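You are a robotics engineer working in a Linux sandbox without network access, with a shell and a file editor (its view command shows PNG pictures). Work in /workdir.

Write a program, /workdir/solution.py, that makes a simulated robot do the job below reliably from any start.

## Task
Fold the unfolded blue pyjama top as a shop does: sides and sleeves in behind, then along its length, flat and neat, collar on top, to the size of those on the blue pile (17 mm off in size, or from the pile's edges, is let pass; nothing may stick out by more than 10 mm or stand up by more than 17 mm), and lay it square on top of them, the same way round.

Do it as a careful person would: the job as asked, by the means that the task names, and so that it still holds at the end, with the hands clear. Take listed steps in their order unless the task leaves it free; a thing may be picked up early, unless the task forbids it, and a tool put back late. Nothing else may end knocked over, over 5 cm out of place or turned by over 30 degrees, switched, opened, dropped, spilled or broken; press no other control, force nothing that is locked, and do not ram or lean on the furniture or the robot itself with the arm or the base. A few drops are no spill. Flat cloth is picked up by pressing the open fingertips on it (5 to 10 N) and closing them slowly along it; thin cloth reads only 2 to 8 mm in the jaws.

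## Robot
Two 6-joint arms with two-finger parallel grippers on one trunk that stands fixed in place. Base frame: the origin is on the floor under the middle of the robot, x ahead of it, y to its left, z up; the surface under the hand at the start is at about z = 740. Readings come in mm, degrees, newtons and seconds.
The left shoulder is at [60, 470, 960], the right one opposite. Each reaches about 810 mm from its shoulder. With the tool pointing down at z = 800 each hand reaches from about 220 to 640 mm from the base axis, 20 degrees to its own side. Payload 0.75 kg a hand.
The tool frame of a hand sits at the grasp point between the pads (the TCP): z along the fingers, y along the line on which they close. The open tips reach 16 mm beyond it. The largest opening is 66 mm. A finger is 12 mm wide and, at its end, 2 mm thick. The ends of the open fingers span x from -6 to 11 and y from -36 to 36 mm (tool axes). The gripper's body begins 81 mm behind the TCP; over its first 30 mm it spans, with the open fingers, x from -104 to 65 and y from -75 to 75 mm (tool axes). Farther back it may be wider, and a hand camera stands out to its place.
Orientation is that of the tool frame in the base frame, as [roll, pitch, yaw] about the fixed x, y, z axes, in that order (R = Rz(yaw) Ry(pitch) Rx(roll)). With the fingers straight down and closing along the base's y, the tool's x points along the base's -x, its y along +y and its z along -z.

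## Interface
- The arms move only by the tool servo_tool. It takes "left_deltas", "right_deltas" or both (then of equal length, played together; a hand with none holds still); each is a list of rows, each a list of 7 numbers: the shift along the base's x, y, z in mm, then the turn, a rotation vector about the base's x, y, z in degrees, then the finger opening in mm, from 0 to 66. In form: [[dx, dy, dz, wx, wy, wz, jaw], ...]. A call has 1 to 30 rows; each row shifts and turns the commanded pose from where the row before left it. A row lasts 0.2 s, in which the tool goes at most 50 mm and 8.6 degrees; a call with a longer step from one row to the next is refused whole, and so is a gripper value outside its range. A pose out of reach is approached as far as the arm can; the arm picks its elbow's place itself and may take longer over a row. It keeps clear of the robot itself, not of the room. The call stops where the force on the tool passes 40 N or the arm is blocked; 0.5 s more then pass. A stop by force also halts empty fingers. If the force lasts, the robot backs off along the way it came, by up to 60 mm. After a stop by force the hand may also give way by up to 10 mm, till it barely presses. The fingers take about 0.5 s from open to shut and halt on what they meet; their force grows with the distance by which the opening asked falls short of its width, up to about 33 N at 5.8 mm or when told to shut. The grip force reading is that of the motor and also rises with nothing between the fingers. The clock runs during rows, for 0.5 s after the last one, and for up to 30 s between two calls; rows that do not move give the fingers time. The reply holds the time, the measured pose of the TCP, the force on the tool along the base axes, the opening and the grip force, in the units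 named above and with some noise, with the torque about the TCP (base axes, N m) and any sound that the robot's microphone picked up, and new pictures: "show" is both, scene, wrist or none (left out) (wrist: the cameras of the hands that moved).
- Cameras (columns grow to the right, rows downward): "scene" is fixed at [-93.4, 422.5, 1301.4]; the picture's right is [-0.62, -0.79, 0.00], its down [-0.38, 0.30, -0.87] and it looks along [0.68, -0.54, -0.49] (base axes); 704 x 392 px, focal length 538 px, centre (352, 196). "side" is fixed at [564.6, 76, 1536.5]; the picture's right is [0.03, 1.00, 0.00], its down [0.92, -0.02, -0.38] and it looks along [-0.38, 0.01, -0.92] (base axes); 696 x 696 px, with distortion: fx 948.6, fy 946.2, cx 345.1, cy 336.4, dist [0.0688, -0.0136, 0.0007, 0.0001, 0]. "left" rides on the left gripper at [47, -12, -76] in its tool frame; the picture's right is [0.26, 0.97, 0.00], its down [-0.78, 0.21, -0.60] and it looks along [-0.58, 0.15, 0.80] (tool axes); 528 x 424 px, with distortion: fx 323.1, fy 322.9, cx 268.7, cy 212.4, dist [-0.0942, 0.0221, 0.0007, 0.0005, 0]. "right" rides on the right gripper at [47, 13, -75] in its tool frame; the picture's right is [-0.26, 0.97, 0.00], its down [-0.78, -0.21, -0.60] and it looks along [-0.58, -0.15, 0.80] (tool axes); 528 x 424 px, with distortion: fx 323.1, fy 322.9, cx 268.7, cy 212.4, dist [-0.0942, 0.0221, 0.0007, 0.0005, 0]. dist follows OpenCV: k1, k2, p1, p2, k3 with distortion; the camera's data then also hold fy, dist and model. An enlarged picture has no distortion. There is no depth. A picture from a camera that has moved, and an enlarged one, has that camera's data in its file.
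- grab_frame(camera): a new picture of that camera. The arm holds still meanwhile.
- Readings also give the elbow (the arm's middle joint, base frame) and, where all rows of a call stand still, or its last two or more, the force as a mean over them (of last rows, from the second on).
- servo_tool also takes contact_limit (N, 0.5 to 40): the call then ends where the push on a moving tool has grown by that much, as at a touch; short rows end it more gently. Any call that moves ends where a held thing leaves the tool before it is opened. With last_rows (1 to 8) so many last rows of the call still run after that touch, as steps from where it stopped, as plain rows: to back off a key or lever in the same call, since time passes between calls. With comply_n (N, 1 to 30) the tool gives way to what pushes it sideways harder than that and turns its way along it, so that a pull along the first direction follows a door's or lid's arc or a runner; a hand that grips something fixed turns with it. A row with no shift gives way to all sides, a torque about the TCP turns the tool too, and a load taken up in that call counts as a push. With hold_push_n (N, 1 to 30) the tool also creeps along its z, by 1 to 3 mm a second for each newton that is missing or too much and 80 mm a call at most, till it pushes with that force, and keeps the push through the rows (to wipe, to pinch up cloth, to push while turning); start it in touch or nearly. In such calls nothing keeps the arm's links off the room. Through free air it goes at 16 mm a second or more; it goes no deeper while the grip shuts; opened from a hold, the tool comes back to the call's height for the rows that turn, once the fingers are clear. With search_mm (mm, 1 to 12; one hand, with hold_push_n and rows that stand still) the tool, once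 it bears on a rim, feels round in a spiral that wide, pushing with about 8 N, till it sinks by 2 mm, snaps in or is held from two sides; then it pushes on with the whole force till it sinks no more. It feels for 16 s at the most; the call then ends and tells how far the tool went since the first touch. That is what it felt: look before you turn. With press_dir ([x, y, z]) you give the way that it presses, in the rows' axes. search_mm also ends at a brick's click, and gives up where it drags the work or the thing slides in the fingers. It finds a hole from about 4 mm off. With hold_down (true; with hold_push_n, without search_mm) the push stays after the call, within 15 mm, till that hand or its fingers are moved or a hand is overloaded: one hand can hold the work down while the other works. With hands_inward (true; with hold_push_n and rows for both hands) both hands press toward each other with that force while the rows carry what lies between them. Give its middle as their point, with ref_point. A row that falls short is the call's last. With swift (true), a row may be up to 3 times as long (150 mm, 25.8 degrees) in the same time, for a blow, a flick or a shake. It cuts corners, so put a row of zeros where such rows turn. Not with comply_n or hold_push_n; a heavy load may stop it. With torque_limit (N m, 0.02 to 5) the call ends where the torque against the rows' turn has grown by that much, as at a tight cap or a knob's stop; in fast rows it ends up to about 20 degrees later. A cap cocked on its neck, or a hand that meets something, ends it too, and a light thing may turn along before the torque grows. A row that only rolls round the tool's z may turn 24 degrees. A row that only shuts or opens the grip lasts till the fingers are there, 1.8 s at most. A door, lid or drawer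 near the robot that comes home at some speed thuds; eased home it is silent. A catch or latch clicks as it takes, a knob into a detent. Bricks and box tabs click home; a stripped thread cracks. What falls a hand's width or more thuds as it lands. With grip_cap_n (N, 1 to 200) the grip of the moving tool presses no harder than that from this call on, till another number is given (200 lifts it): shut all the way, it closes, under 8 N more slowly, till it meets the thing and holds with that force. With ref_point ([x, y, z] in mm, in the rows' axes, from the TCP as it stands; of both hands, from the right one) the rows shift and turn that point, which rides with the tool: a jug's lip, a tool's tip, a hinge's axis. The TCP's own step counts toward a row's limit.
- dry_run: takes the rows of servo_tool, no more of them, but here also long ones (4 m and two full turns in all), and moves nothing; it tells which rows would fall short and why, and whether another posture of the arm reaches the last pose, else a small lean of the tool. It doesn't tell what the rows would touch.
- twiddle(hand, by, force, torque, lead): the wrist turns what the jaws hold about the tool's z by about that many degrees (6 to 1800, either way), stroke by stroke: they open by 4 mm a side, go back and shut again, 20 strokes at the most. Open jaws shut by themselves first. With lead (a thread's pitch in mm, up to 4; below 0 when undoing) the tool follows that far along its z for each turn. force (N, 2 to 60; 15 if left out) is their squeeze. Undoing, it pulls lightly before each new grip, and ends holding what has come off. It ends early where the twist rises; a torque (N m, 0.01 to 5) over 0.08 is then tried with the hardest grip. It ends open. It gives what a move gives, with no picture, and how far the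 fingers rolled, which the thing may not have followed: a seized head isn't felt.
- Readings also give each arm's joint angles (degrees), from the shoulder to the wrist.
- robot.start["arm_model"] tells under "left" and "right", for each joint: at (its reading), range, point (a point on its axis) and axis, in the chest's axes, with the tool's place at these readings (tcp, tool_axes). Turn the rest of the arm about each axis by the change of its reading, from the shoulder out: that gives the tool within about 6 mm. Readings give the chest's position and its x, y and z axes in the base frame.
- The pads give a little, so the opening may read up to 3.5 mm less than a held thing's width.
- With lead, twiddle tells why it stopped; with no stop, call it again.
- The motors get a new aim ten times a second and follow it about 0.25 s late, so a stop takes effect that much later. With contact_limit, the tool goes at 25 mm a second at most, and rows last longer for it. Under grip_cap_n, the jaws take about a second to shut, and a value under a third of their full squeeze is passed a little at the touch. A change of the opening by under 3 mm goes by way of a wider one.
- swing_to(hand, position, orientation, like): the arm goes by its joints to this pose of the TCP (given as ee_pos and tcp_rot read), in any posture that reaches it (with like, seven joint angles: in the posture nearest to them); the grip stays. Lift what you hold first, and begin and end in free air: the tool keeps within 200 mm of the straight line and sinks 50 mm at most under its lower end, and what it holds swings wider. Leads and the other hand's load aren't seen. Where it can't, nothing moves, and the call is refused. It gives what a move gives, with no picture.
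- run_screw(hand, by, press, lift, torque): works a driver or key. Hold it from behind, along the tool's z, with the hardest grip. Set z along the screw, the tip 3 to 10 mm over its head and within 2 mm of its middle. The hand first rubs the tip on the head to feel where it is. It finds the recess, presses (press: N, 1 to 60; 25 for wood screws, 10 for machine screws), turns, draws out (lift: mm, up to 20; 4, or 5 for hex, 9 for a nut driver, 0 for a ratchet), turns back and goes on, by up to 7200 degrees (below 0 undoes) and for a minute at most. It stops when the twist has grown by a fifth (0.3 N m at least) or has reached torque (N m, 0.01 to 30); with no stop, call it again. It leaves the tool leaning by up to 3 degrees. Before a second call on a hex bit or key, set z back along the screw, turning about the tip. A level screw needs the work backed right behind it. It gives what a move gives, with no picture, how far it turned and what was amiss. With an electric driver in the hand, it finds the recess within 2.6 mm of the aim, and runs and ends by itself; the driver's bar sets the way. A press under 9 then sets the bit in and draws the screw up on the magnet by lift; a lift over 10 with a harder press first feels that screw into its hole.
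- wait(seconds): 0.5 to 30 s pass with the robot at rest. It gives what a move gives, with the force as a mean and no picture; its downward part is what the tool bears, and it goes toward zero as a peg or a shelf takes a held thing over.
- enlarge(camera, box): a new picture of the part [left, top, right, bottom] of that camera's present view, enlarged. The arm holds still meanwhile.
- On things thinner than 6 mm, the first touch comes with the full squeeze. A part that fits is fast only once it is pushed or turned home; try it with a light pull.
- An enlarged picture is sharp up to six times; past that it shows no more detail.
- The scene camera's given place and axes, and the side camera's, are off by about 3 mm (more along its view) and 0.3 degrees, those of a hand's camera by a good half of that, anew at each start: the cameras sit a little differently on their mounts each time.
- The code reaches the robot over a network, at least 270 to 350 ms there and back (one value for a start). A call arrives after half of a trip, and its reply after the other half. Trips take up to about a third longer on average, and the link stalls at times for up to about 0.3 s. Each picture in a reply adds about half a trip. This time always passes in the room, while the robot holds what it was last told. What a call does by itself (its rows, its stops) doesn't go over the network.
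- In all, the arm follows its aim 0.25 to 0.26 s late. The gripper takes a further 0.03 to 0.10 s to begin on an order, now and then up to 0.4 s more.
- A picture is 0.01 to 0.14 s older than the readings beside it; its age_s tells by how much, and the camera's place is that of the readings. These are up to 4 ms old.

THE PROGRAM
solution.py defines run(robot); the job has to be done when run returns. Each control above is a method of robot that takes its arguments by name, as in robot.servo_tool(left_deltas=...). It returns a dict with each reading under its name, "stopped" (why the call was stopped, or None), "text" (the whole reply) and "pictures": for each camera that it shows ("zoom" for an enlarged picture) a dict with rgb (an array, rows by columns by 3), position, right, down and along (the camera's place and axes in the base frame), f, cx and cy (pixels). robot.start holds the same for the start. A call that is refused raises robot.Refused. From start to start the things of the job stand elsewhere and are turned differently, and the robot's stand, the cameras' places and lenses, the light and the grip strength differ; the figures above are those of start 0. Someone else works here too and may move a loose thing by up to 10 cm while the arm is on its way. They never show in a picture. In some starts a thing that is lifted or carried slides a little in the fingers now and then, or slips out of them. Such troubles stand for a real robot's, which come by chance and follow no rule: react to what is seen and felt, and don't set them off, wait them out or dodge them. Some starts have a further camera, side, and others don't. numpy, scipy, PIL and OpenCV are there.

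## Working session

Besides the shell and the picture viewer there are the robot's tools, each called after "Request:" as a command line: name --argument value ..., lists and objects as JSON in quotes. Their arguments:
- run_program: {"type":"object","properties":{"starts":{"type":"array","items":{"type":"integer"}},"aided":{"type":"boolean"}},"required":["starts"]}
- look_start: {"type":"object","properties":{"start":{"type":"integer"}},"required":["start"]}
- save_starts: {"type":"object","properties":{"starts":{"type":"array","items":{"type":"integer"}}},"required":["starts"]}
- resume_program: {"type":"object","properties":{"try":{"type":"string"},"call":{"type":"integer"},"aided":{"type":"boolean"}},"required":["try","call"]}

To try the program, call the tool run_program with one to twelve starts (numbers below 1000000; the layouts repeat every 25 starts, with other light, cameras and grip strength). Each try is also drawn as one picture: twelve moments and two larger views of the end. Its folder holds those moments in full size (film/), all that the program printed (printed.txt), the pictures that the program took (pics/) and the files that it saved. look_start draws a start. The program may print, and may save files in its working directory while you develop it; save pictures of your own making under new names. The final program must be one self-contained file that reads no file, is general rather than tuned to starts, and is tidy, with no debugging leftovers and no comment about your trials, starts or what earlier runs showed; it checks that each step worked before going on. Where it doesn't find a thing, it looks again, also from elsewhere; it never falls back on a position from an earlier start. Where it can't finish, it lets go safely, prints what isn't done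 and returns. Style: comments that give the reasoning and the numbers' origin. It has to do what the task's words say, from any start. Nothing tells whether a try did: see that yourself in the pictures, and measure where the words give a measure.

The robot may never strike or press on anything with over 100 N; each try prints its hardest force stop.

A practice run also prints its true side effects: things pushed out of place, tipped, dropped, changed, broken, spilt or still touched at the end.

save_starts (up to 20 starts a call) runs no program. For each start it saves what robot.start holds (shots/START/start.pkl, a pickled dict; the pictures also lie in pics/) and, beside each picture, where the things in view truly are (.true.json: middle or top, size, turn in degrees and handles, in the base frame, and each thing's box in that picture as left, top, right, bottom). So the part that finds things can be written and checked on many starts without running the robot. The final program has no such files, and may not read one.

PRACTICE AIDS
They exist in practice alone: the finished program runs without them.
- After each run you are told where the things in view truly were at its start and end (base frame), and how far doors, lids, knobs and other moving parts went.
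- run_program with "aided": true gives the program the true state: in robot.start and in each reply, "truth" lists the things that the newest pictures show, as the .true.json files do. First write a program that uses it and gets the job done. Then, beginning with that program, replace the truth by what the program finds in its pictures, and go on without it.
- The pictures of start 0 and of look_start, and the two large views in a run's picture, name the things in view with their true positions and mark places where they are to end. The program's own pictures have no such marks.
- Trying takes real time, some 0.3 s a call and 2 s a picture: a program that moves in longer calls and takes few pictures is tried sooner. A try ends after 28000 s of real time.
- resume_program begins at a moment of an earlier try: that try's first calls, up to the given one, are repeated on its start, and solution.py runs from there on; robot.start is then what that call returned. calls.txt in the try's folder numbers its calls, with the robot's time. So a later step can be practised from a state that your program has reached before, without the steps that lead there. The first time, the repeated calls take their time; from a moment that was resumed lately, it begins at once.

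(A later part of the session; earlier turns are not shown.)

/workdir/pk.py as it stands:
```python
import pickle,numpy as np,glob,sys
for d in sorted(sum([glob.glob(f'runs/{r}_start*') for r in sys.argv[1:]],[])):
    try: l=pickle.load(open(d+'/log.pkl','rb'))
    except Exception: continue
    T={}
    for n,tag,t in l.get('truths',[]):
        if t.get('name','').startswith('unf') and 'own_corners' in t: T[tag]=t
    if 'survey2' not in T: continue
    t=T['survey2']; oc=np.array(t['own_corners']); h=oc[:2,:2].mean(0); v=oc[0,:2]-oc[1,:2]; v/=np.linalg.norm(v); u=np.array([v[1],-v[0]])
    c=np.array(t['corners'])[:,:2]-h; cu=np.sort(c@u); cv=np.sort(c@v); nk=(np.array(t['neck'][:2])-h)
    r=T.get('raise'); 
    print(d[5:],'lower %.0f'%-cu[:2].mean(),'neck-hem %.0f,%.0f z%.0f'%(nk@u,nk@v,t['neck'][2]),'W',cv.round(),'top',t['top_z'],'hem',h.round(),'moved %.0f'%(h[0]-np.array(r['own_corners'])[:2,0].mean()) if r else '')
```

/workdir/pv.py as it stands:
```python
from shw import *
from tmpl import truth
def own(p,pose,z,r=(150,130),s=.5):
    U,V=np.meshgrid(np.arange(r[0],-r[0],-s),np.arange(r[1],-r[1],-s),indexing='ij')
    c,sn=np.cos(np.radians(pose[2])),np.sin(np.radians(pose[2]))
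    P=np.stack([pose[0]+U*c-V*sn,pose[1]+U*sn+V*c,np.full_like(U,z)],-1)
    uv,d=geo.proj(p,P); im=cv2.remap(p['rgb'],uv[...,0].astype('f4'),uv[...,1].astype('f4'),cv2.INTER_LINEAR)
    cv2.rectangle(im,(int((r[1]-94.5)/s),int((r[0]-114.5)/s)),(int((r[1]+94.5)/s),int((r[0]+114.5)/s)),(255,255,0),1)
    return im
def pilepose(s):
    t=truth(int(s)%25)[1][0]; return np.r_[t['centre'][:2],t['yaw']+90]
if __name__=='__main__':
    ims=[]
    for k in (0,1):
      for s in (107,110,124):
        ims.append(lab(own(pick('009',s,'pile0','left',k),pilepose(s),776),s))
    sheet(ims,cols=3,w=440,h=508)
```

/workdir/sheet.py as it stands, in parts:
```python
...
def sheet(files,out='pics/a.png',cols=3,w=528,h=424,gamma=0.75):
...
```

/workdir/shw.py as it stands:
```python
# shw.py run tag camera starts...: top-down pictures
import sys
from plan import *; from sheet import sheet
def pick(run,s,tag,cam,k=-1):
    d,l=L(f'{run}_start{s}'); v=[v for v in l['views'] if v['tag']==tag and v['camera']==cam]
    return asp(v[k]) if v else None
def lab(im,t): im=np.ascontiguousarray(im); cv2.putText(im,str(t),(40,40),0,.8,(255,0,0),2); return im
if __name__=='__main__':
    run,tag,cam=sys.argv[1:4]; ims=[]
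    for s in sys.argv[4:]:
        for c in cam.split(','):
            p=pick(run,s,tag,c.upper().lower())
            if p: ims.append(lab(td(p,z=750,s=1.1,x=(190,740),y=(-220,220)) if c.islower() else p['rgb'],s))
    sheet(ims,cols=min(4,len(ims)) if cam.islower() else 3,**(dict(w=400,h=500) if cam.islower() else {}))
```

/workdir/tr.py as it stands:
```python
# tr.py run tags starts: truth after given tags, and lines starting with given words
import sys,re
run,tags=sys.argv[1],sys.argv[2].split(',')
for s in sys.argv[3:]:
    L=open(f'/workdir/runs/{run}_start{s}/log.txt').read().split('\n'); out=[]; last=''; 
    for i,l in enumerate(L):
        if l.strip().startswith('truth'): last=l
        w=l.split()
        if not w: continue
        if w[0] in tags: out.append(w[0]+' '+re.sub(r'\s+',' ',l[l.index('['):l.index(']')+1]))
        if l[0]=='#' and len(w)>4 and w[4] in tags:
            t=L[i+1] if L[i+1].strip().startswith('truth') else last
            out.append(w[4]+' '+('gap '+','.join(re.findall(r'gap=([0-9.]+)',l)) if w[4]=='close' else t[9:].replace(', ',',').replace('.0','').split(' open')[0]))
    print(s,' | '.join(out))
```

Request:
run_program --starts '[207,218,224,201,210,214,200,220,202,223,211,216]' --aided true

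```text
start 207: the program ran to its end; ended at 92 s after 43 calls; force stops 0; side effects: none; picture: runs/015_start207/film.png
truly, at the start (base frame, mm): unfolded blue pyjama top middle [420.0, -24.0, 742.0], its own corners (two of the hem, then the upper outer ends) [[613.0, 186.0, 742.0], [680.0, -141.0, 742.0], [359.0, -295.0, 743.0], [256.0, 199.0, 743.0]], the middle of its top edge [221.0, -65.0, 742.0], 100% lying open; folded blue pyjama top middle [326.0, 400.0, 771.0], turned -75.0 degrees; folded blue pyjama top middle [325.0, 409.0, 750.0], turned -78.0 degrees; parcel leaflet middle [591.0, 470.0, 873.0], turned 90.0 degrees
truly, at the end (base frame, mm): unfolded blue pyjama top middle [451.0, -5.0, 747.0], its own corners (two of the hem, then the upper outer ends) [[668.0, 77.0, 749.0], [676.0, -78.0, 747.0], [333.0, 54.0, 747.0], [328.0, -70.0, 755.0]], the middle of its top edge [255.0, -11.0, 742.0], 51% lying open; folded blue pyjama top middle [326.0, 400.0, 771.0], turned -75.0 degrees; folded blue pyjama top middle [325.0, 409.0, 750.0], turned -78.0 degrees
truly, parts that move: small brown box back top flap turns from 90 (shut) to 0 (open) degrees: 0 at the start, 0 to 0 on the way, 0 at the end; small brown box right top flap turns from 90 (shut) to 0 (open) degrees: -0 at the start, -0 to -0 on the way, -0 at the end; small brown box front top flap turns from 90 (shut) to 0 (open) degrees: 0 at the start, 0 to 0 on the way, 0 at the end; small brown box left top flap turns from 90 (shut) to 0 (open) degrees: 0 at the start, 0 to 0 on the way, 0 at the end; small brown box left wall turns from 90 (shut) to 0 (open) degrees: 2 at the start, 2 to 2 on the way, 2 at the end; small brown box back wall turns from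 90 (shut) to 0 (open) degrees: 178 at the start, 178 to 178 on the way, 178 at the end
File "solution.py", line 757, in run
    try: main(spy)
         ~~~~^^^^^
  File "solution.py", line 699, in main
    hem=half(rig,strip,v)
  File "solution.py", line 634, in half
    else: raise Trouble('pinch 2 failed')
          ^^^^^^^^^^^^^^^^^^^^^^^^^^^^^^^
<run_path>.Trouble: pinch 2 failed

start 218: the program ran to its end; ended at 93 s after 43 calls; force stops 0; side effects: none; picture: runs/015_start218/film.png
truly, at the start (base frame, mm): unfolded blue pyjama top middle [432.0, -21.0, 742.0], its own corners (two of the hem, then the upper outer ends) [[661.0, 148.0, 742.0], [665.0, -185.0, 742.0], [322.0, -274.0, 742.0], [314.0, 230.0, 743.0]], the middle of its top edge [229.0, -24.0, 742.0], 100% lying open; folded blue pyjama top middle [344.0, 369.0, 771.0], turned -88.0 degrees; folded blue pyjama top middle [343.0, 373.0, 750.0], turned -90.0 degrees; parcel leaflet middle [591.0, 470.0, 873.0], turned 90.0 degrees
truly, at the end (base frame, mm): unfolded blue pyjama top middle [446.0, -31.0, 748.0], its own corners (two of the hem, then the upper outer ends) [[663.0, 40.0, 752.0], [669.0, -109.0, 747.0], [330.0, 14.0, 757.0], [316.0, -84.0, 754.0]], the middle of its top edge [251.0, -30.0, 742.0], 49% lying open; folded blue pyjama top middle [344.0, 369.0, 771.0], turned -88.0 degrees; folded blue pyjama top middle [343.0, 373.0, 750.0], turned -90.0 degrees
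truly, parts that move: small brown box back top flap turns from 90 (shut) to 0 (open) degrees: 0 at the start, 0 to 0 on the way, 0 at the end; small brown box right top flap turns from 90 (shut) to 0 (open) degrees: -0 at the start, -0 to -0 on the way, -0 at the end; small brown box front top flap turns from 90 (shut) to 0 (open) degrees: 0 at the start, 0 to 0 on the way, 0 at the end; small brown box left top flap turns from 90 (shut) to 0 (open) degrees: 0 at the start, 0 to 0 on the way, 0 at the end; small brown box back wall turns from 90 (shut) to 0 (open) degrees: 178 at the start, 178 to 178 on the way, 178 at the end; small brown box left wall turns from 90 (shut) to 0 (open) degrees: 2 at the start, 2 to 2 on the way, 2 at the end
File "solution.py", line 757, in run
    try: main(spy)
         ~~~~^^^^^
  File "solution.py", line 699, in main
    hem=half(rig,strip,v)
  File "solution.py", line 634, in half
    else: raise Trouble('pinch 2 failed')
          ^^^^^^^^^^^^^^^^^^^^^^^^^^^^^^^
<run_path>.Trouble: pinch 2 failed

start 224: the program ran to its end; ended at 129 s after 56 calls; force stops 0; side effects: none; picture: runs/015_start224/film.png
truly, at the start (base frame, mm): unfolded blue pyjama top middle [410.0, -38.0, 742.0], its own corners (two of the hem, then the upper outer ends) [[586.0, 187.0, 742.0], [679.0, -132.0, 742.0], [371.0, -312.0, 743.0], [229.0, 172.0, 743.0]], the middle of its top edge [215.0, -95.0, 742.0], 100% lying open; folded blue pyjama top middle [336.0, 388.0, 771.0], turned -93.0 degrees; folded blue pyjama top middle [335.0, 388.0, 750.0], turned -96.0 degrees
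truly, at the end (base frame, mm): unfolded blue pyjama top middle [347.0, 337.0, 782.0], its own corners (two of the hem, then the upper outer ends) [[448.0, 285.0, 750.0], [343.0, 159.0, 751.0], [355.0, 193.0, 745.0], [364.0, 462.0, 783.0]], the middle of its top edge [453.0, 392.0, 783.0], 38% lying open; folded blue pyjama top middle [336.0, 388.0, 771.0], turned -93.0 degrees; folded blue pyjama top middle [335.0, 388.0, 750.0], turned -96.0 degrees; parcel leaflet middle [591.0, 470.0, 873.0], turned 90.0 degrees
truly, parts that move: small brown box back top flap turns from 90 (shut) to 0 (open) degrees: 0 at the start, 0 to 0 on the way, 0 at the end; small brown box right top flap turns from 90 (shut) to 0 (open) degrees: -0 at the start, -0 to -0 on the way, -0 at the end; small brown box front top flap turns from 90 (shut) to 0 (open) degrees: 0 at the start, 0 to 0 on the way, 0 at the end; small brown box left top flap turns from 90 (shut) to 0 (open) degrees: 0 at the start, 0 to 0 on the way, 0 at the end; small brown box back wall turns from 90 (shut) to 0 (open) degrees: 178 at the start, 178 to 178 on the way, 178 at the end

start 201: the program ran to its end; ended at 88 s after 43 calls; force stops 0; side effects: none; picture: runs/015_start201/film.png
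truly, at the start (base frame, mm): unfolded blue pyjama top middle [436.0, -69.0, 742.0], its own corners (two of the hem, then the upper outer ends) [[628.0, 142.0, 742.0], [697.0, -184.0, 742.0], [376.0, -339.0, 743.0], [273.0, 154.0, 742.0]], the middle of its top edge [238.0, -110.0, 742.0], 100% lying open; folded blue pyjama top middle [328.0, 397.0, 771.0], turned -67.0 degrees; folded blue pyjama top middle [325.0, 400.0, 750.0], turned -70.0 degrees
truly, at the end (base frame, mm): unfolded blue pyjama top middle [454.0, -18.0, 747.0], its own corners (two of the hem, then the upper outer ends) [[673.0, 72.0, 747.0], [681.0, -94.0, 747.0], [327.0, 23.0, 758.0], [339.0, -82.0, 753.0]], the middle of its top edge [257.0, -29.0, 742.0], 52% lying open; folded blue pyjama top middle [328.0, 397.0, 771.0], turned -67.0 degrees; folded blue pyjama top middle [325.0, 400.0, 750.0], turned -70.0 degrees
truly, parts that move: small brown box back top flap turns from 90 (shut) to 0 (open) degrees: 0 at the start, 0 to 0 on the way, 0 at the end; small brown box right top flap turns from 90 (shut) to 0 (open) degrees: -0 at the start, -0 to -0 on the way, -0 at the end; small brown box left top flap turns from 90 (shut) to 0 (open) degrees: 0 at the start, 0 to 0 on the way, 0 at the end; small brown box front top flap turns from 90 (shut) to 0 (open) degrees: 0 at the start, 0 to 0 on the way, 0 at the end; small brown box left wall turns from 90 (shut) to 0 (open) degrees: 2 at the start, 2 to 2 on the way, 2 at the end; small brown box back wall turns from 90 (shut) to 0 (open) degrees: 178 at the start, 178 to 178 on the way, 178 at the end; small brown box right wall turns from 90 (shut) to 0 (open) degrees: 2 at the start, 2 to 2 on the way, 2 at the end
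File "solution.py", line 757, in run
    try: main(spy)
         ~~~~^^^^^
  File "solution.py", line 699, in main
    hem=half(rig,strip,v)
  File "solution.py", line 634, in half
    else: raise Trouble('pinch 2 failed')
          ^^^^^^^^^^^^^^^^^^^^^^^^^^^^^^^
<run_path>.Trouble: pinch 2 failed

start 210: the program ran to its end; ended at 35 s after 15 calls; force stops 0; side effects: pyjama top is still touched; picture: runs/015_start210/film.png
truly, at the start (base frame, mm): unfolded blue pyjama top middle [407.0, -57.0, 742.0], its own corners (two of the hem, then the upper outer ends) [[639.0, 109.0, 742.0], [638.0, -224.0, 742.0], [291.0, -309.0, 743.0], [293.0, 195.0, 743.0]], the middle of its top edge [204.0, -57.0, 742.0], 100% lying open; folded blue pyjama top middle [343.0, 382.0, 771.0], turned -89.0 degrees; folded blue pyjama top middle [342.0, 385.0, 750.0], turned -92.0 degrees; parcel leaflet middle [591.0, 470.0, 873.0], turned 90.0 degrees
truly, at the end (base frame, mm): unfolded blue pyjama top middle [455.0, -22.0, 742.0], its own corners (two of the hem, then the upper outer ends) [[685.0, 146.0, 742.0], [685.0, -187.0, 742.0], [346.0, -269.0, 741.0], [338.0, 215.0, 741.0]], the middle of its top edge [256.0, -24.0, 742.0], 100% lying open; folded blue pyjama top middle [343.0, 382.0, 771.0], turned -89.0 degrees; folded blue pyjama top middle [342.0, 385.0, 750.0], turned -92.0 degrees; parcel leaflet middle [591.0, 470.0, 873.0], turned 90.0 degrees
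truly, parts that move: small brown box back top flap turns from 90 (shut) to 0 (open) degrees: 0 at the start, 0 to 0 on the way, 0 at the end; small brown box right top flap turns from 90 (shut) to 0 (open) degrees: -0 at the start, -0 to -0 on the way, -0 at the end; small brown box front top flap turns from 90 (shut) to 0 (open) degrees: 0 at the start, 0 to 0 on the way, 0 at the end; small brown box left top flap turns from 90 (shut) to 0 (open) degrees: 0 at the start, 0 to 0 on the way, 0 at the end; small brown box back wall turns from 90 (shut) to 0 (open) degrees: 178 at the start, 178 to 178 on the way, 178 at the end; small brown box right wall turns from 90 (shut) to 0 (open) degrees: 2 at the start, 2 to 2 on the way, 2 at the end; small brown box left wall turns from 90 (shut) to 0 (open) degrees: 2 at the start, 2 to 2 on the way, 2 at the end
^^^^^^^^^^^^^^^^^^^^^^^^^^^^^^^^^^^^^^^^^^^^^^^^^^^^^^
  File "solution.py", line 513, in move
    raise Trouble("a move was stopped: " + reply["stopped"])
<run_path>.Trouble: a move was stopped: stopped in row 3 (right hand): the held thing left the tool; the commanded pose is now the measured one

start 214: the program ran to its end; ended at 95 s after 43 calls; force stops 0; side effects: none; picture: runs/015_start214/film.png
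truly, at the start (base frame, mm): unfolded blue pyjama top middle [474.0, -83.0, 742.0], its own corners (two of the hem, then the upper outer ends) [[715.0, 70.0, 742.0], [695.0, -262.0, 742.0], [345.0, -328.0, 743.0], [374.0, 176.0, 743.0]], the middle of its top edge [271.0, -71.0, 742.0], 100% lying open; folded blue pyjama top middle [348.0, 359.0, 771.0], turned -86.0 degrees; folded blue pyjama top middle [349.0, 364.0, 750.0], turned -88.0 degrees
truly, at the end (base frame, mm): unfolded blue pyjama top middle [474.0, -51.0, 747.0], its own corners (two of the hem, then the upper outer ends) [[693.0, 34.0, 750.0], [697.0, -117.0, 749.0], [351.0, 9.0, 746.0], [354.0, -117.0, 754.0]], the middle of its top edge [279.0, -54.0, 742.0], 49% lying open; folded blue pyjama top middle [348.0, 359.0, 771.0], turned -86.0 degrees; folded blue pyjama top middle [349.0, 364.0, 750.0], turned -88.0 degrees
truly, parts that move: small brown box back top flap turns from 90 (shut) to 0 (open) degrees: 0 at the start, 0 to 0 on the way, 0 at the end; small brown box front top flap turns from 90 (shut) to 0 (open) degrees: 0 at the start, 0 to 0 on the way, 0 at the end; small brown box left top flap turns from 90 (shut) to 0 (open) degrees: 0 at the start, 0 to 0 on the way, 0 at the end; small brown box back wall turns from 90 (shut) to 0 (open) degrees: 178 at the start, 178 to 178 on the way, 178 at the end; small brown box right wall turns from 90 (shut) to 0 (open) degrees: 2 at the start, 2 to 2 on the way, 2 at the end
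File "solution.py", line 757, in run
    try: main(spy)
         ~~~~^^^^^
  File "solution.py", line 699, in main
    hem=half(rig,strip,v)
  File "solution.py", line 634, in half
    else: raise Trouble('pinch 2 failed')
          ^^^^^^^^^^^^^^^^^^^^^^^^^^^^^^^
<run_path>.Trouble: pinch 2 failed

start 200: the program ran to its end; ended at 90 s after 43 calls; force stops 0; side effects: none; picture: runs/015_start200/film.png
truly, at the start (base frame, mm): unfolded blue pyjama top middle [436.0, 49.0, 742.0], its own corners (two of the hem, then the upper outer ends) [[648.0, 240.0, 742.0], [684.0, -91.0, 742.0], [349.0, -214.0, 743.0], [295.0, 288.0, 743.0]], the middle of its top edge [234.0, 27.0, 742.0], 100% lying open; folded blue pyjama top middle [361.0, 475.0, 771.0], turned -84.0 degrees; folded blue pyjama top middle [361.0, 482.0, 750.0], turned -87.0 degrees
truly, at the end (base frame, mm): unfolded blue pyjama top middle [452.0, 7.0, 747.0], its own corners (two of the hem, then the upper outer ends) [[679.0, 79.0, 747.0], [671.0, -77.0, 750.0], [334.0, 70.0, 750.0], [330.0, -45.0, 753.0]], the middle of its top edge [255.0, 10.0, 742.0], 52% lying open; folded blue pyjama top middle [361.0, 475.0, 771.0], turned -84.0 degrees; folded blue pyjama top middle [361.0, 482.0, 750.0], turned -87.0 degrees
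truly, parts that move: small brown box front top flap turns from 90 (shut) to 0 (open) degrees: 0 at the start, 0 to 0 on the way, 0 at the end; small brown box back top flap turns from 90 (shut) to 0 (open) degrees: 0 at the start, 0 to 0 on the way, 0 at the end; small brown box right top flap turns from 90 (shut) to 0 (open) degrees: -0 at the start, -0 to -0 on the way, -0 at the end; small brown box back wall turns from 90 (shut) to 0 (open) degrees: 178 at the start, 178 to 178 on the way, 178 at the end
File "solution.py", line 757, in run
    try: main(spy)
         ~~~~^^^^^
  File "solution.py", line 699, in main
    hem=half(rig,strip,v)
  File "solution.py", line 634, in half
    else: raise Trouble('pinch 2 failed')
          ^^^^^^^^^^^^^^^^^^^^^^^^^^^^^^^
<run_path>.Trouble: pinch 2 failed

start 220: the program ran to its end; ended at 91 s after 43 calls; force stops 0; side effects: none; picture: runs/015_start220/film.png
truly, at the start (base frame, mm): unfolded blue pyjama top middle [415.0, -1.0, 742.0], its own corners (two of the hem, then the upper outer ends) [[628.0, 189.0, 742.0], [663.0, -142.0, 742.0], [327.0, -264.0, 743.0], [274.0, 238.0, 743.0]], the middle of its top edge [213.0, -22.0, 742.0], 100% lying open; folded blue pyjama top middle [326.0, 378.0, 771.0], turned -93.0 degrees; folded blue pyjama top middle [325.0, 378.0, 750.0], turned -96.0 degrees
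truly, at the end (base frame, mm): unfolded blue pyjama top middle [450.0, -19.0, 747.0], its own corners (two of the hem, then the upper outer ends) [[674.0, 54.0, 747.0], [668.0, -96.0, 752.0], [329.0, 47.0, 747.0], [331.0, -80.0, 759.0]], the middle of its top edge [251.0, -19.0, 742.0], 51% lying open; folded blue pyjama top middle [326.0, 378.0, 771.0], turned -93.0 degrees; folded blue pyjama top middle [325.0, 378.0, 750.0], turned -96.0 degrees
truly, parts that move: small brown box back top flap turns from 90 (shut) to 0 (open) degrees: 0 at the start, 0 to 0 on the way, 0 at the end; small brown box right top flap turns from 90 (shut) to 0 (open) degrees: -0 at the start, -0 to -0 on the way, -0 at the end; small brown box front top flap turns from 90 (shut) to 0 (open) degrees: 0 at the start, 0 to 0 on the way, 0 at the end; small brown box left top flap turns from 90 (shut) to 0 (open) degrees: 0 at the start, 0 to 0 on the way, 0 at the end; small brown box back wall turns from 90 (shut) to 0 (open) degrees: 178 at the start, 178 to 178 on the way, 178 at the end; small brown box right wall turns from 90 (shut) to 0 (open) degrees: 2 at the start, 2 to 2 on the way, 2 at the end
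File "solution.py", line 757, in run
    try: main(spy)
         ~~~~^^^^^
  File "solution.py", line 699, in main
    hem=half(rig,strip,v)
  File "solution.py", line 634, in half
    else: raise Trouble('pinch 2 failed')
          ^^^^^^^^^^^^^^^^^^^^^^^^^^^^^^^
<run_path>.Trouble: pinch 2 failed

start 202: the program ran to its end; ended at 90 s after 43 calls; force stops 0; side effects: none; picture: runs/015_start202/film.png
truly, at the start (base frame, mm): unfolded blue pyjama top middle [437.0, -27.0, 742.0], its own corners (two of the hem, then the upper outer ends) [[647.0, 166.0, 742.0], [687.0, -164.0, 742.0], [354.0, -291.0, 743.0], [292.0, 210.0, 743.0]], the middle of its top edge [236.0, -52.0, 742.0], 100% lying open; folded blue pyjama top middle [332.0, 406.0, 771.0], turned -115.0 degrees; folded blue pyjama top middle [330.0, 415.0, 750.0], turned -118.0 degrees
truly, at the end (base frame, mm): unfolded blue pyjama top middle [451.0, -23.0, 747.0], its own corners (two of the hem, then the upper outer ends) [[666.0, 60.0, 750.0], [676.0, -97.0, 747.0], [327.0, 15.0, 757.0], [331.0, -86.0, 759.0]], the middle of its top edge [255.0, -29.0, 742.0], 51% lying open; folded blue pyjama top middle [332.0, 406.0, 771.0], turned -115.0 degrees; folded blue pyjama top middle [330.0, 415.0, 750.0], turned -118.0 degrees
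truly, parts that move: small brown box back top flap turns from 90 (shut) to 0 (open) degrees: 0 at the start, 0 to 0 on the way, 0 at the end; small brown box right top flap turns from 90 (shut) to 0 (open) degrees: -0 at the start, -0 to -0 on the way, -0 at the end; small brown box front top flap turns from 90 (shut) to 0 (open) degrees: 0 at the start, 0 to 0 on the way, 0 at the end; small brown box left top flap turns from 90 (shut) to 0 (open) degrees: 0 at the start, 0 to 0 on the way, 0 at the end; small brown box back wall turns from 90 (shut) to 0 (open) degrees: 178 at the start, 178 to 178 on the way, 178 at the end; small brown box right wall turns from 90 (shut) to 0 (open) degrees: 2 at the start, 2 to 2 on the way, 2 at the end
File "solution.py", line 757, in run
    try: main(spy)
         ~~~~^^^^^
  File "solution.py", line 699, in main
    hem=half(rig,strip,v)
  File "solution.py", line 634, in half
    else: raise Trouble('pinch 2 failed')
          ^^^^^^^^^^^^^^^^^^^^^^^^^^^^^^^
<run_path>.Trouble: pinch 2 failed

start 223: the program ran to its end; ended at 34 s after 15 calls; force stops 0; side effects: pyjama top is still touched; picture: runs/015_start223/film.png
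truly, at the start (base frame, mm): unfolded blue pyjama top middle [445.0, -57.0, 742.0], its own corners (two of the hem, then the upper outer ends) [[656.0, 135.0, 742.0], [694.0, -196.0, 742.0], [359.0, -321.0, 743.0], [302.0, 181.0, 743.0]], the middle of its top edge [243.0, -80.0, 742.0], 100% lying open; folded blue pyjama top middle [355.0, 349.0, 771.0], turned -87.0 degrees; folded blue pyjama top middle [354.0, 354.0, 750.0], turned -90.0 degrees
truly, at the end (base frame, mm): unfolded blue pyjama top middle [457.0, -56.0, 742.0], its own corners (two of the hem, then the upper outer ends) [[678.0, 119.0, 742.0], [690.0, -213.0, 742.0], [352.0, -306.0, 741.0], [343.0, 172.0, 741.0]], the middle of its top edge [259.0, -62.0, 742.0], 100% lying open; folded blue pyjama top middle [355.0, 349.0, 771.0], turned -87.0 degrees; folded blue pyjama top middle [354.0, 354.0, 750.0], turned -90.0 degrees; parcel leaflet middle [641.0, 420.0, 873.0], turned 90.0 degrees
truly, parts that move: small brown box back top flap turns from 90 (shut) to 0 (open) degrees: 0 at the start, 0 to 0 on the way, 0 at the end; small brown box back wall turns from 90 (shut) to 0 (open) degrees: 178 at the start, 178 to 178 on the way, 178 at the end
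^^^^^^^^^^^^^^^^^^^^^^^^^^^^^^^^^^^^^^^^^^^^^^^^^^^^^^
  File "solution.py", line 513, in move
    raise Trouble("a move was stopped: " + reply["stopped"])
<run_path>.Trouble: a move was stopped: stopped in row 4 (right hand): the held thing left the tool; the commanded pose is now the measured one

start 211: the program ran to its end; ended at 94 s after 43 calls; force stops 0; side effects: none; picture: runs/015_start211/film.png
truly, at the start (base frame, mm): unfolded blue pyjama top middle [457.0, -65.0, 742.0], its own corners (two of the hem, then the upper outer ends) [[678.0, 116.0, 742.0], [698.0, -216.0, 742.0], [358.0, -324.0, 743.0], [327.0, 180.0, 743.0]], the middle of its top edge [254.0, -77.0, 742.0], 100% lying open; folded blue pyjama top middle [358.0, 376.0, 771.0], turned -96.0 degrees; folded blue pyjama top middle [356.0, 374.0, 750.0], turned -99.0 degrees
truly, at the end (base frame, mm): unfolded blue pyjama top middle [463.0, -29.0, 747.0], its own corners (two of the hem, then the upper outer ends) [[687.0, 60.0, 747.0], [679.0, -102.0, 748.0], [336.0, 27.0, 746.0], [355.0, -95.0, 756.0]], the middle of its top edge [268.0, -36.0, 742.0], 50% lying open; folded blue pyjama top middle [358.0, 376.0, 771.0], turned -96.0 degrees; folded blue pyjama top middle [356.0, 374.0, 750.0], turned -99.0 degrees
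truly, parts that move: small brown box left top flap turns from 90 (shut) to 0 (open) degrees: 0 at the start, 0 to 0 on the way, 0 at the end; small brown box back top flap turns from 90 (shut) to 0 (open) degrees: 0 at the start, 0 to 0 on the way, 0 at the end; small brown box front top flap turns from 90 (shut) to 0 (open) degrees: 0 at the start, 0 to 0 on the way, 0 at the end; small brown box right top flap turns from 90 (shut) to 0 (open) degrees: -0 at the start, -0 to -0 on the way, -0 at the end; small brown box back wall turns from 90 (shut) to 0 (open) degrees: 178 at the start, 178 to 178 on the way, 178 at the end; small brown box right wall turns from 90 (shut) to 0 (open) degrees: 2 at the start, 2 to 2 on the way, 2 at the end
File "solution.py", line 757, in run
    try: main(spy)
         ~~~~^^^^^
  File "solution.py", line 699, in main
    hem=half(rig,strip,v)
  File "solution.py", line 634, in half
    else: raise Trouble('pinch 2 failed')
          ^^^^^^^^^^^^^^^^^^^^^^^^^^^^^^^
<run_path>.Trouble: pinch 2 failed

start 216: the program ran to its end; ended at 138 s after 62 calls; force stops 0; side effects: none; picture: runs/015_start216/film.png
truly, at the start (base frame, mm): unfolded blue pyjama top middle [432.0, 18.0, 742.0], its own corners (two of the hem, then the upper outer ends) [[633.0, 220.0, 742.0], [688.0, -109.0, 742.0], [360.0, -250.0, 743.0], [278.0, 248.0, 743.0]], the middle of its top edge [232.0, -15.0, 742.0], 100% lying open; folded blue pyjama top middle [329.0, 463.0, 771.0], turned -109.0 degrees; folded blue pyjama top middle [327.0, 468.0, 750.0], turned -111.0 degrees; parcel leaflet middle [592.0, 520.0, 873.0], turned 90.0 degrees
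truly, at the end (base frame, mm): unfolded blue pyjama top middle [323.0, 407.0, 781.0], its own corners (two of the hem, then the upper outer ends) [[424.0, 333.0, 748.0], [301.0, 256.0, 746.0], [306.0, 301.0, 756.0], [380.0, 552.0, 783.0]], the middle of its top edge [410.0, 429.0, 783.0], 32% lying open; folded blue pyjama top middle [331.0, 475.0, 771.0], turned -110.0 degrees; folded blue pyjama top middle [328.0, 476.0, 750.0], turned -112.0 degrees; parcel leaflet middle [592.0, 520.0, 873.0], turned 90.0 degrees
truly, parts that move: small brown box back top flap turns from 90 (shut) to 0 (open) degrees: 0 at the start, 0 to 0 on the way, 0 at the end; small brown box front top flap turns from 90 (shut) to 0 (open) degrees: 0 at the start, 0 to 0 on the way, 0 at the end; small brown box right top flap turns from 90 (shut) to 0 (open) degrees: -0 at the start, -0 to -0 on the way, -0 at the end; small brown box left top flap turns from 90 (shut) to 0 (open) degrees: 0 at the start, 0 to 0 on the way, 0 at the end; small brown box left wall turns from 90 (shut) to 0 (open) degrees: 2 at the start, 2 to 2 on the way, 2 at the end; small brown box back wall turns from 90 (shut) to 0 (open) degrees: 178 at the start, 178 to 178 on the way, 178 at the end
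```

```bash
cd /workdir; S="207 218 224 201 210 214 200 220 202 223 211 216"; python3 tr.py 015 strip,close,hem,flip,packet,placed $S; python3 pk.py 015; rm -f pics/a.png; python3 - <<'E'
from pv import *
ims=[]
for s in (207,218,224,201,210,214,200,220,202,223,211,216):
    p=pick('015',s,'survey2','side')
    if p: ims.append(lab(td(p,z=760,s=.8,x=(270,590),y=(-170,130)),s))
sheet(ims,cols=4,w=375,h=400)
E
```

```text
207 close gap 2.4,2.4 | strip [690.9 4.1 2. 87.3 82.7 88.2 96.2 90.6 91.2] | close gap 0.0,1.6 | close gap 0.0,0.0 | close gap 0.0,0.0
218 close gap 2.6,2.4 | strip [687.7 -33.2 -0.8 87.8 83.6 91. 83. 84.9 87.7] | close gap 0.0,0.0 | close gap 0.0,3.6 | close gap 0.2,0.0
224 close gap 2.5,2.2 | strip [688.1 -13.3 1. 105.9 94.3 93.2 122.6 80.7 96.2] | close gap 0.0,0.0 | close gap 2.2,2.0 | hem [524.3 -9.8 -0.5] | flip [[524,73,747],[526,-105,747],[509,-75,746],[471,47,757]] neck [505,-4,787] top 818 | packet [447.9 -6.7 2.1 234.2 214.2] | close gap 8.0 | placed [ 4.7 -1. 6.6 233.4 226.4]
201 close gap 2.2,2.2 | strip [693.8 11.5 5. 77.5 81.9 89.2 110. 91.7 95.8] | close gap 0.0,1.8 | close gap 0.0,1.1 | close gap 0.0,0.0
210 close gap 2.0,1.2
214 close gap 2.6,2.2 | strip [708.4 -40.1 1.7 83.5 81.3 88.1 85.3 82.6 91.8] | close gap 1.8,0.4 | close gap 0.0,0.0 | close gap 0.0,0.0
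200 close gap 2.5,2.8 | strip [690. -0.6 -1.4 103.7 92.6 93. 78.7 82.7 88.6] | close gap 1.7,0.0 | close gap 1.7,0.0 | close gap 0.0,0.0
220 close gap 2.7,2.7 | strip [686.9 -19.1 0.1 86.7 85.5 87.9 84.4 83.3 89.2] | close gap 0.0,0.0 | close gap 0.0,0.0 | close gap 0.0,0.0
202 close gap 2.5,2.5 | strip [690.7 -7.7 1.9 81.2 81.3 85.9 96.2 91.4 93.7] | close gap 0.0,0.3 | close gap 0.0,0.0 | close gap 0.0,0.0
223 close gap 2.2,1.0
211 close gap 2.3,2.0 | strip [706.5 -17.6 2.9 89.3 90.5 88.1 93.2 83.1 93.3] | close gap 1.2,0.0 | close gap 0.0,0.0 | close gap 0.0,0.0
216 close gap 2.6,2.6 | strip [685.8 -1.1 -0.4 93.9 84.9 90.1 73.5 81.2 94.3] | close gap 1.9,0.0 | close gap 0.0,0.0 | close gap 1.9,2.2 | hem [508.1 -7.9 -3.7] | flip [[507,75,746],[497,-76,746],[461,-50,765],[464,104,742]] neck [497,-9,801] top 818 | packet [428.5 -0.1 -2.3 232.3 188.2] | close gap 7.7 | placed [ 3.7 -9.8 3.6 215.5 206.7]
015_start216 lower 178 neck-hem 36,-8 z742 W [-93. -85.  82.  88.] top 791.0 hem [502.  -2.] moved -0
015_start224 lower 187 neck-hem 34,14 z742 W [-109.  -77.  111.  112.] top 785.0 hem [524. -16.] moved -1
```

View /workdir/pics/a.png

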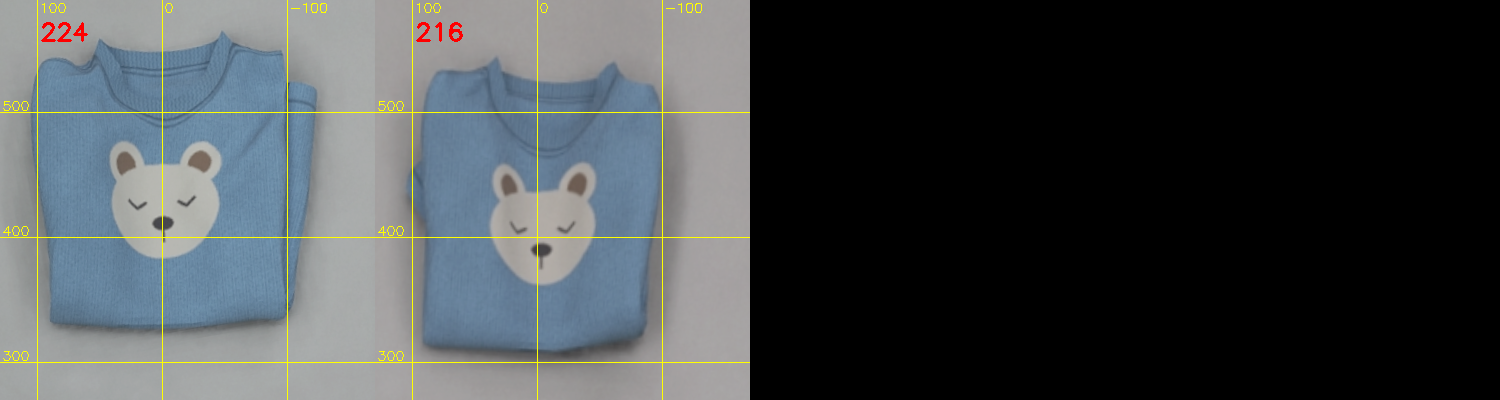

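```bash
cd /workdir; rm -f pics/a.png; python3 - <<'E'
from pv import *
ims=[]
for s,cam,k in ((207,'left',1),(207,'right',1),(220,'left',1),(218,'right',2),(210,'right',0),(223,'right',0)):
  for tag in ('press','close'):
    p=pick('015',s,tag,cam,k); im=p['rgb'][60:360,90:460]
    ims.append(lab(im,f'{s} {cam} {tag}'))
sheet(ims,cols=4,w=420,h=340)
E
for s in 207 220; do grep -E "hover2|pinch" runs/015_start$s/log.txt | sed -n 4,8p| cut -c1-200; done;  for s in 210 223; do grep -E "hover|pinch|over" runs/015_start$s/log.txt | cut -c1-200; done
```

```text
#25 59.5s rt297 hover hover2 | l [258.9  63.3 846.6] e=[1.2 1.2 1.5] F=[-1.3  2.9  0.2] gap=38.4 | r [263.1 -90.1 847.9] e=[-0.9 -3.5  2.8] F=[-0.8 -0.3  1.3] gap=39.2
#26 60.9s rt301 hover hover2 | l [256.3  62.9 790.4] e=[-1.4  0.7  0.3] F=[ 0.2 -1.1  1.6] gap=38.4 | r [263.1 -87.5 792. ] e=[-0.9 -0.9  1.9] F=[0.7 0.7 1.5] gap=39.2
#27 62.7s rt303 pinch down | l [257.7  62.2 766.1] e=[-0.   0.1 15. ] F=[-0.1  0.7  1.2] gap=38.4 | r [263.7 -87.6 753.2] e=[-0.3 -1.   2.1] F=[2.3 0.9 4.1] gap=39.2
#28 65.0s rt320 pinch press | l [257.6  62.1 762.5] e=[-0.1 -0.  11.4] F=[ 2.4  1.1 10.7] gap=38.4 | r [265.3 -88.6 744.2] e=[ 1.3 -2.  -6.9] F=[ 1.9 -5.1  9.5] gap=39.2
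#29 67.0s rt339 pinch close | l [272.   58.3 757.2] e=[14.3 -3.8 -5.4] F=[-1.5  3.   1.3] gap=0.0 | r [277.1 -80.  739.3] e=[11.8  8.7 -4.9] F=[-4.2 -3.   7.7] gap=1.6
#25 59.1s rt328 hover hover2 | l [252.   47.3 846.9] e=[-1.1  1.1  1. ] F=[-1.4  2.1  1.1] gap=38.6 | r [253.2 -86.4 847.3] e=[-0.5  0.1  1.4] F=[1.  0.7 1.9] gap=38.6
#26 60.6s rt331 hover hover2 | l [252.6  46.6 792.7] e=[-0.5  0.4  1.7] F=[ 0.5 -0.6  1.5] gap=38.6 | r [252.9 -86.6 790.7] e=[-0.8 -0.1 -0.3] F=[1.1 1.1 1.3] gap=38.6
#27 62.4s rt333 pinch down | l [252.7  47.6 765.6] e=[-0.3  1.4 13.6] F=[0.3 1.  0.2] gap=38.6 | r [253.1 -86.5 766.9] e=[-0.6  0.1 15. ] F=[1.  0.7 1.5] gap=38.6
#28 64.7s rt336 pinch press | l [251.8  47.5 761.5] e=[-1.2  1.3  9.5] F=[-1.7  6.4 10.7] gap=38.6 | r [253.  -86.3 761. ] e=[-0.7  0.2  9. ] F=[-0.5 -3.8 11.9] gap=38.6
#29 66.7s rt342 pinch close | l [265.7  40.9 756.9] e=[13.9 -6.5 -4.6] F=[-1.6  2.6  0.6] gap=0.0 | r [267.8 -82.9 757.5] e=[14.8  3.4 -3.5] F=[-2.  -2.2  1. ] gap=0.0
#10 25.4s rt67 hover hover | l [346.5 234.6 836.6] e=[0.2 1.  4.3] F=[ 0.4 -0.4  1.8] gap=40.0 | r [ 352.9 -278.3  834.4] e=[-1.1 -2.2  2.1] F=[ 0.5 -0.6  2.1] gap=40.0
#11 26.9s rt70 hover hover | l [346.3 234.1 782.5] e=[-0.   0.5  0.1] F=[ 1.5 -0.4  0.3] gap=40.0 | r [ 353.4 -277.2  782.7] e=[-0.5 -1.1  0.4] F=[0.9 0.7 1.6] gap=40.0
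#12 28.9s rt72 pinch down | l [346.6 233.7 748.4] e=[-0.8  0.5  0.1] F=[ 0.6 -0.2  1.2] gap=40.0 | r [ 353.  -279.   749.3] e=[-1.6 -0.9  1. ] F=[-0.2  0.7  1.2] gap=40.0
#13 31.2s rt88 pinch press | l [345.9 234.  741.3] e=[-1.5  0.8 -7. ] F=[-2.2  2.6 14.4] gap=40.4 | r [ 352.7 -279.7  742.2] e=[-1.9 -1.6 -6.1] F=[-4.7 -2.8 12.9] gap=40.0
#14 33.2s rt109 pinch close | l [346.6 216.2 741. ] e=[  0.7 -17.8  -0.3] F=[-2.6  4.3  8.1] gap=2.0 | r [ 355.9 -261.6  741.8] e=[ 3.2 18.1 -0.4] F=[-2.  -3.4 10.1] gap=1.2
#15 35.0s rt131 fold_sides over | r [ 355.1 -238.9  775.2] e=[   0.4 -242.6  -18.9] F=[ 1.   0.5 -0.3] gap=0.0 STOP stopped in row 3 (right hand): the held thing left the tool; the commanded pose 
    SPY.tag='over'; rig.move({a:[wp(s) for s in v['ss']]},pace=40 if len(v['ss'])>5 else 150)
#10 24.4s rt58 hover hover | l [343.3 201.  833.1] e=[-0.6  1.7  2. ] F=[0.7 0.4 1.4] gap=40.0 | r [ 360.1 -311.8  832.2] e=[-3.3 -1.7  1. ] F=[-1.4 -0.2  0.7] gap=40.0
#11 25.8s rt61 hover hover | l [342.8 201.  782.6] e=[-1.1  1.7  1.5] F=[ 0.6 -1.1  1.8] gap=40.0 | r [ 363.5 -310.2  781.4] e=[ 0.2 -0.1  0.3] F=[0.7 0.3 0.8] gap=40.0
#12 27.8s rt65 pinch down | l [346.6 198.3 746.8] e=[-0.7  0.1 -0.3] F=[-3.4  1.4  1.5] gap=40.0 | r [ 364.  -312.6  747.8] e=[-0.5 -1.2  0.7] F=[0.  0.9 1.6] gap=40.0
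#13 30.0s rt85 pinch press | l [347.8 198.2 740.9] e=[ 0.5 -0.  -6.2] F=[-6.1  6.4 12.1] gap=40.5 | r [ 363.9 -313.1  741.2] e=[-0.7 -1.7 -6. ] F=[-1.8 -0.9 11.3] gap=40.0
#14 31.9s rt108 pinch close | l [354.3 176.9 740.1] e=[  6.5 -21.3  -0.8] F=[-3.2  4.8 10.9] gap=2.2 | r [ 363.3 -295.5  740.3] e=[-0.6 17.6 -0.9] F=[-2.7 -3.9 10.9] gap=1.0
#15 33.7s rt131 fold_sides over | r [ 365.4 -272.   779.5] e=[   7.7 -241.6  -13.4] F=[1.1 0.3 1.9] gap=0.2 STOP stopped in row 4 (right hand): the held thing left the tool; the commanded pose 
    SPY.tag='over'; rig.move({a:[wp(s) for s in v['ss']]},pace=40 if len(v['ss'])>5 else 150)
```

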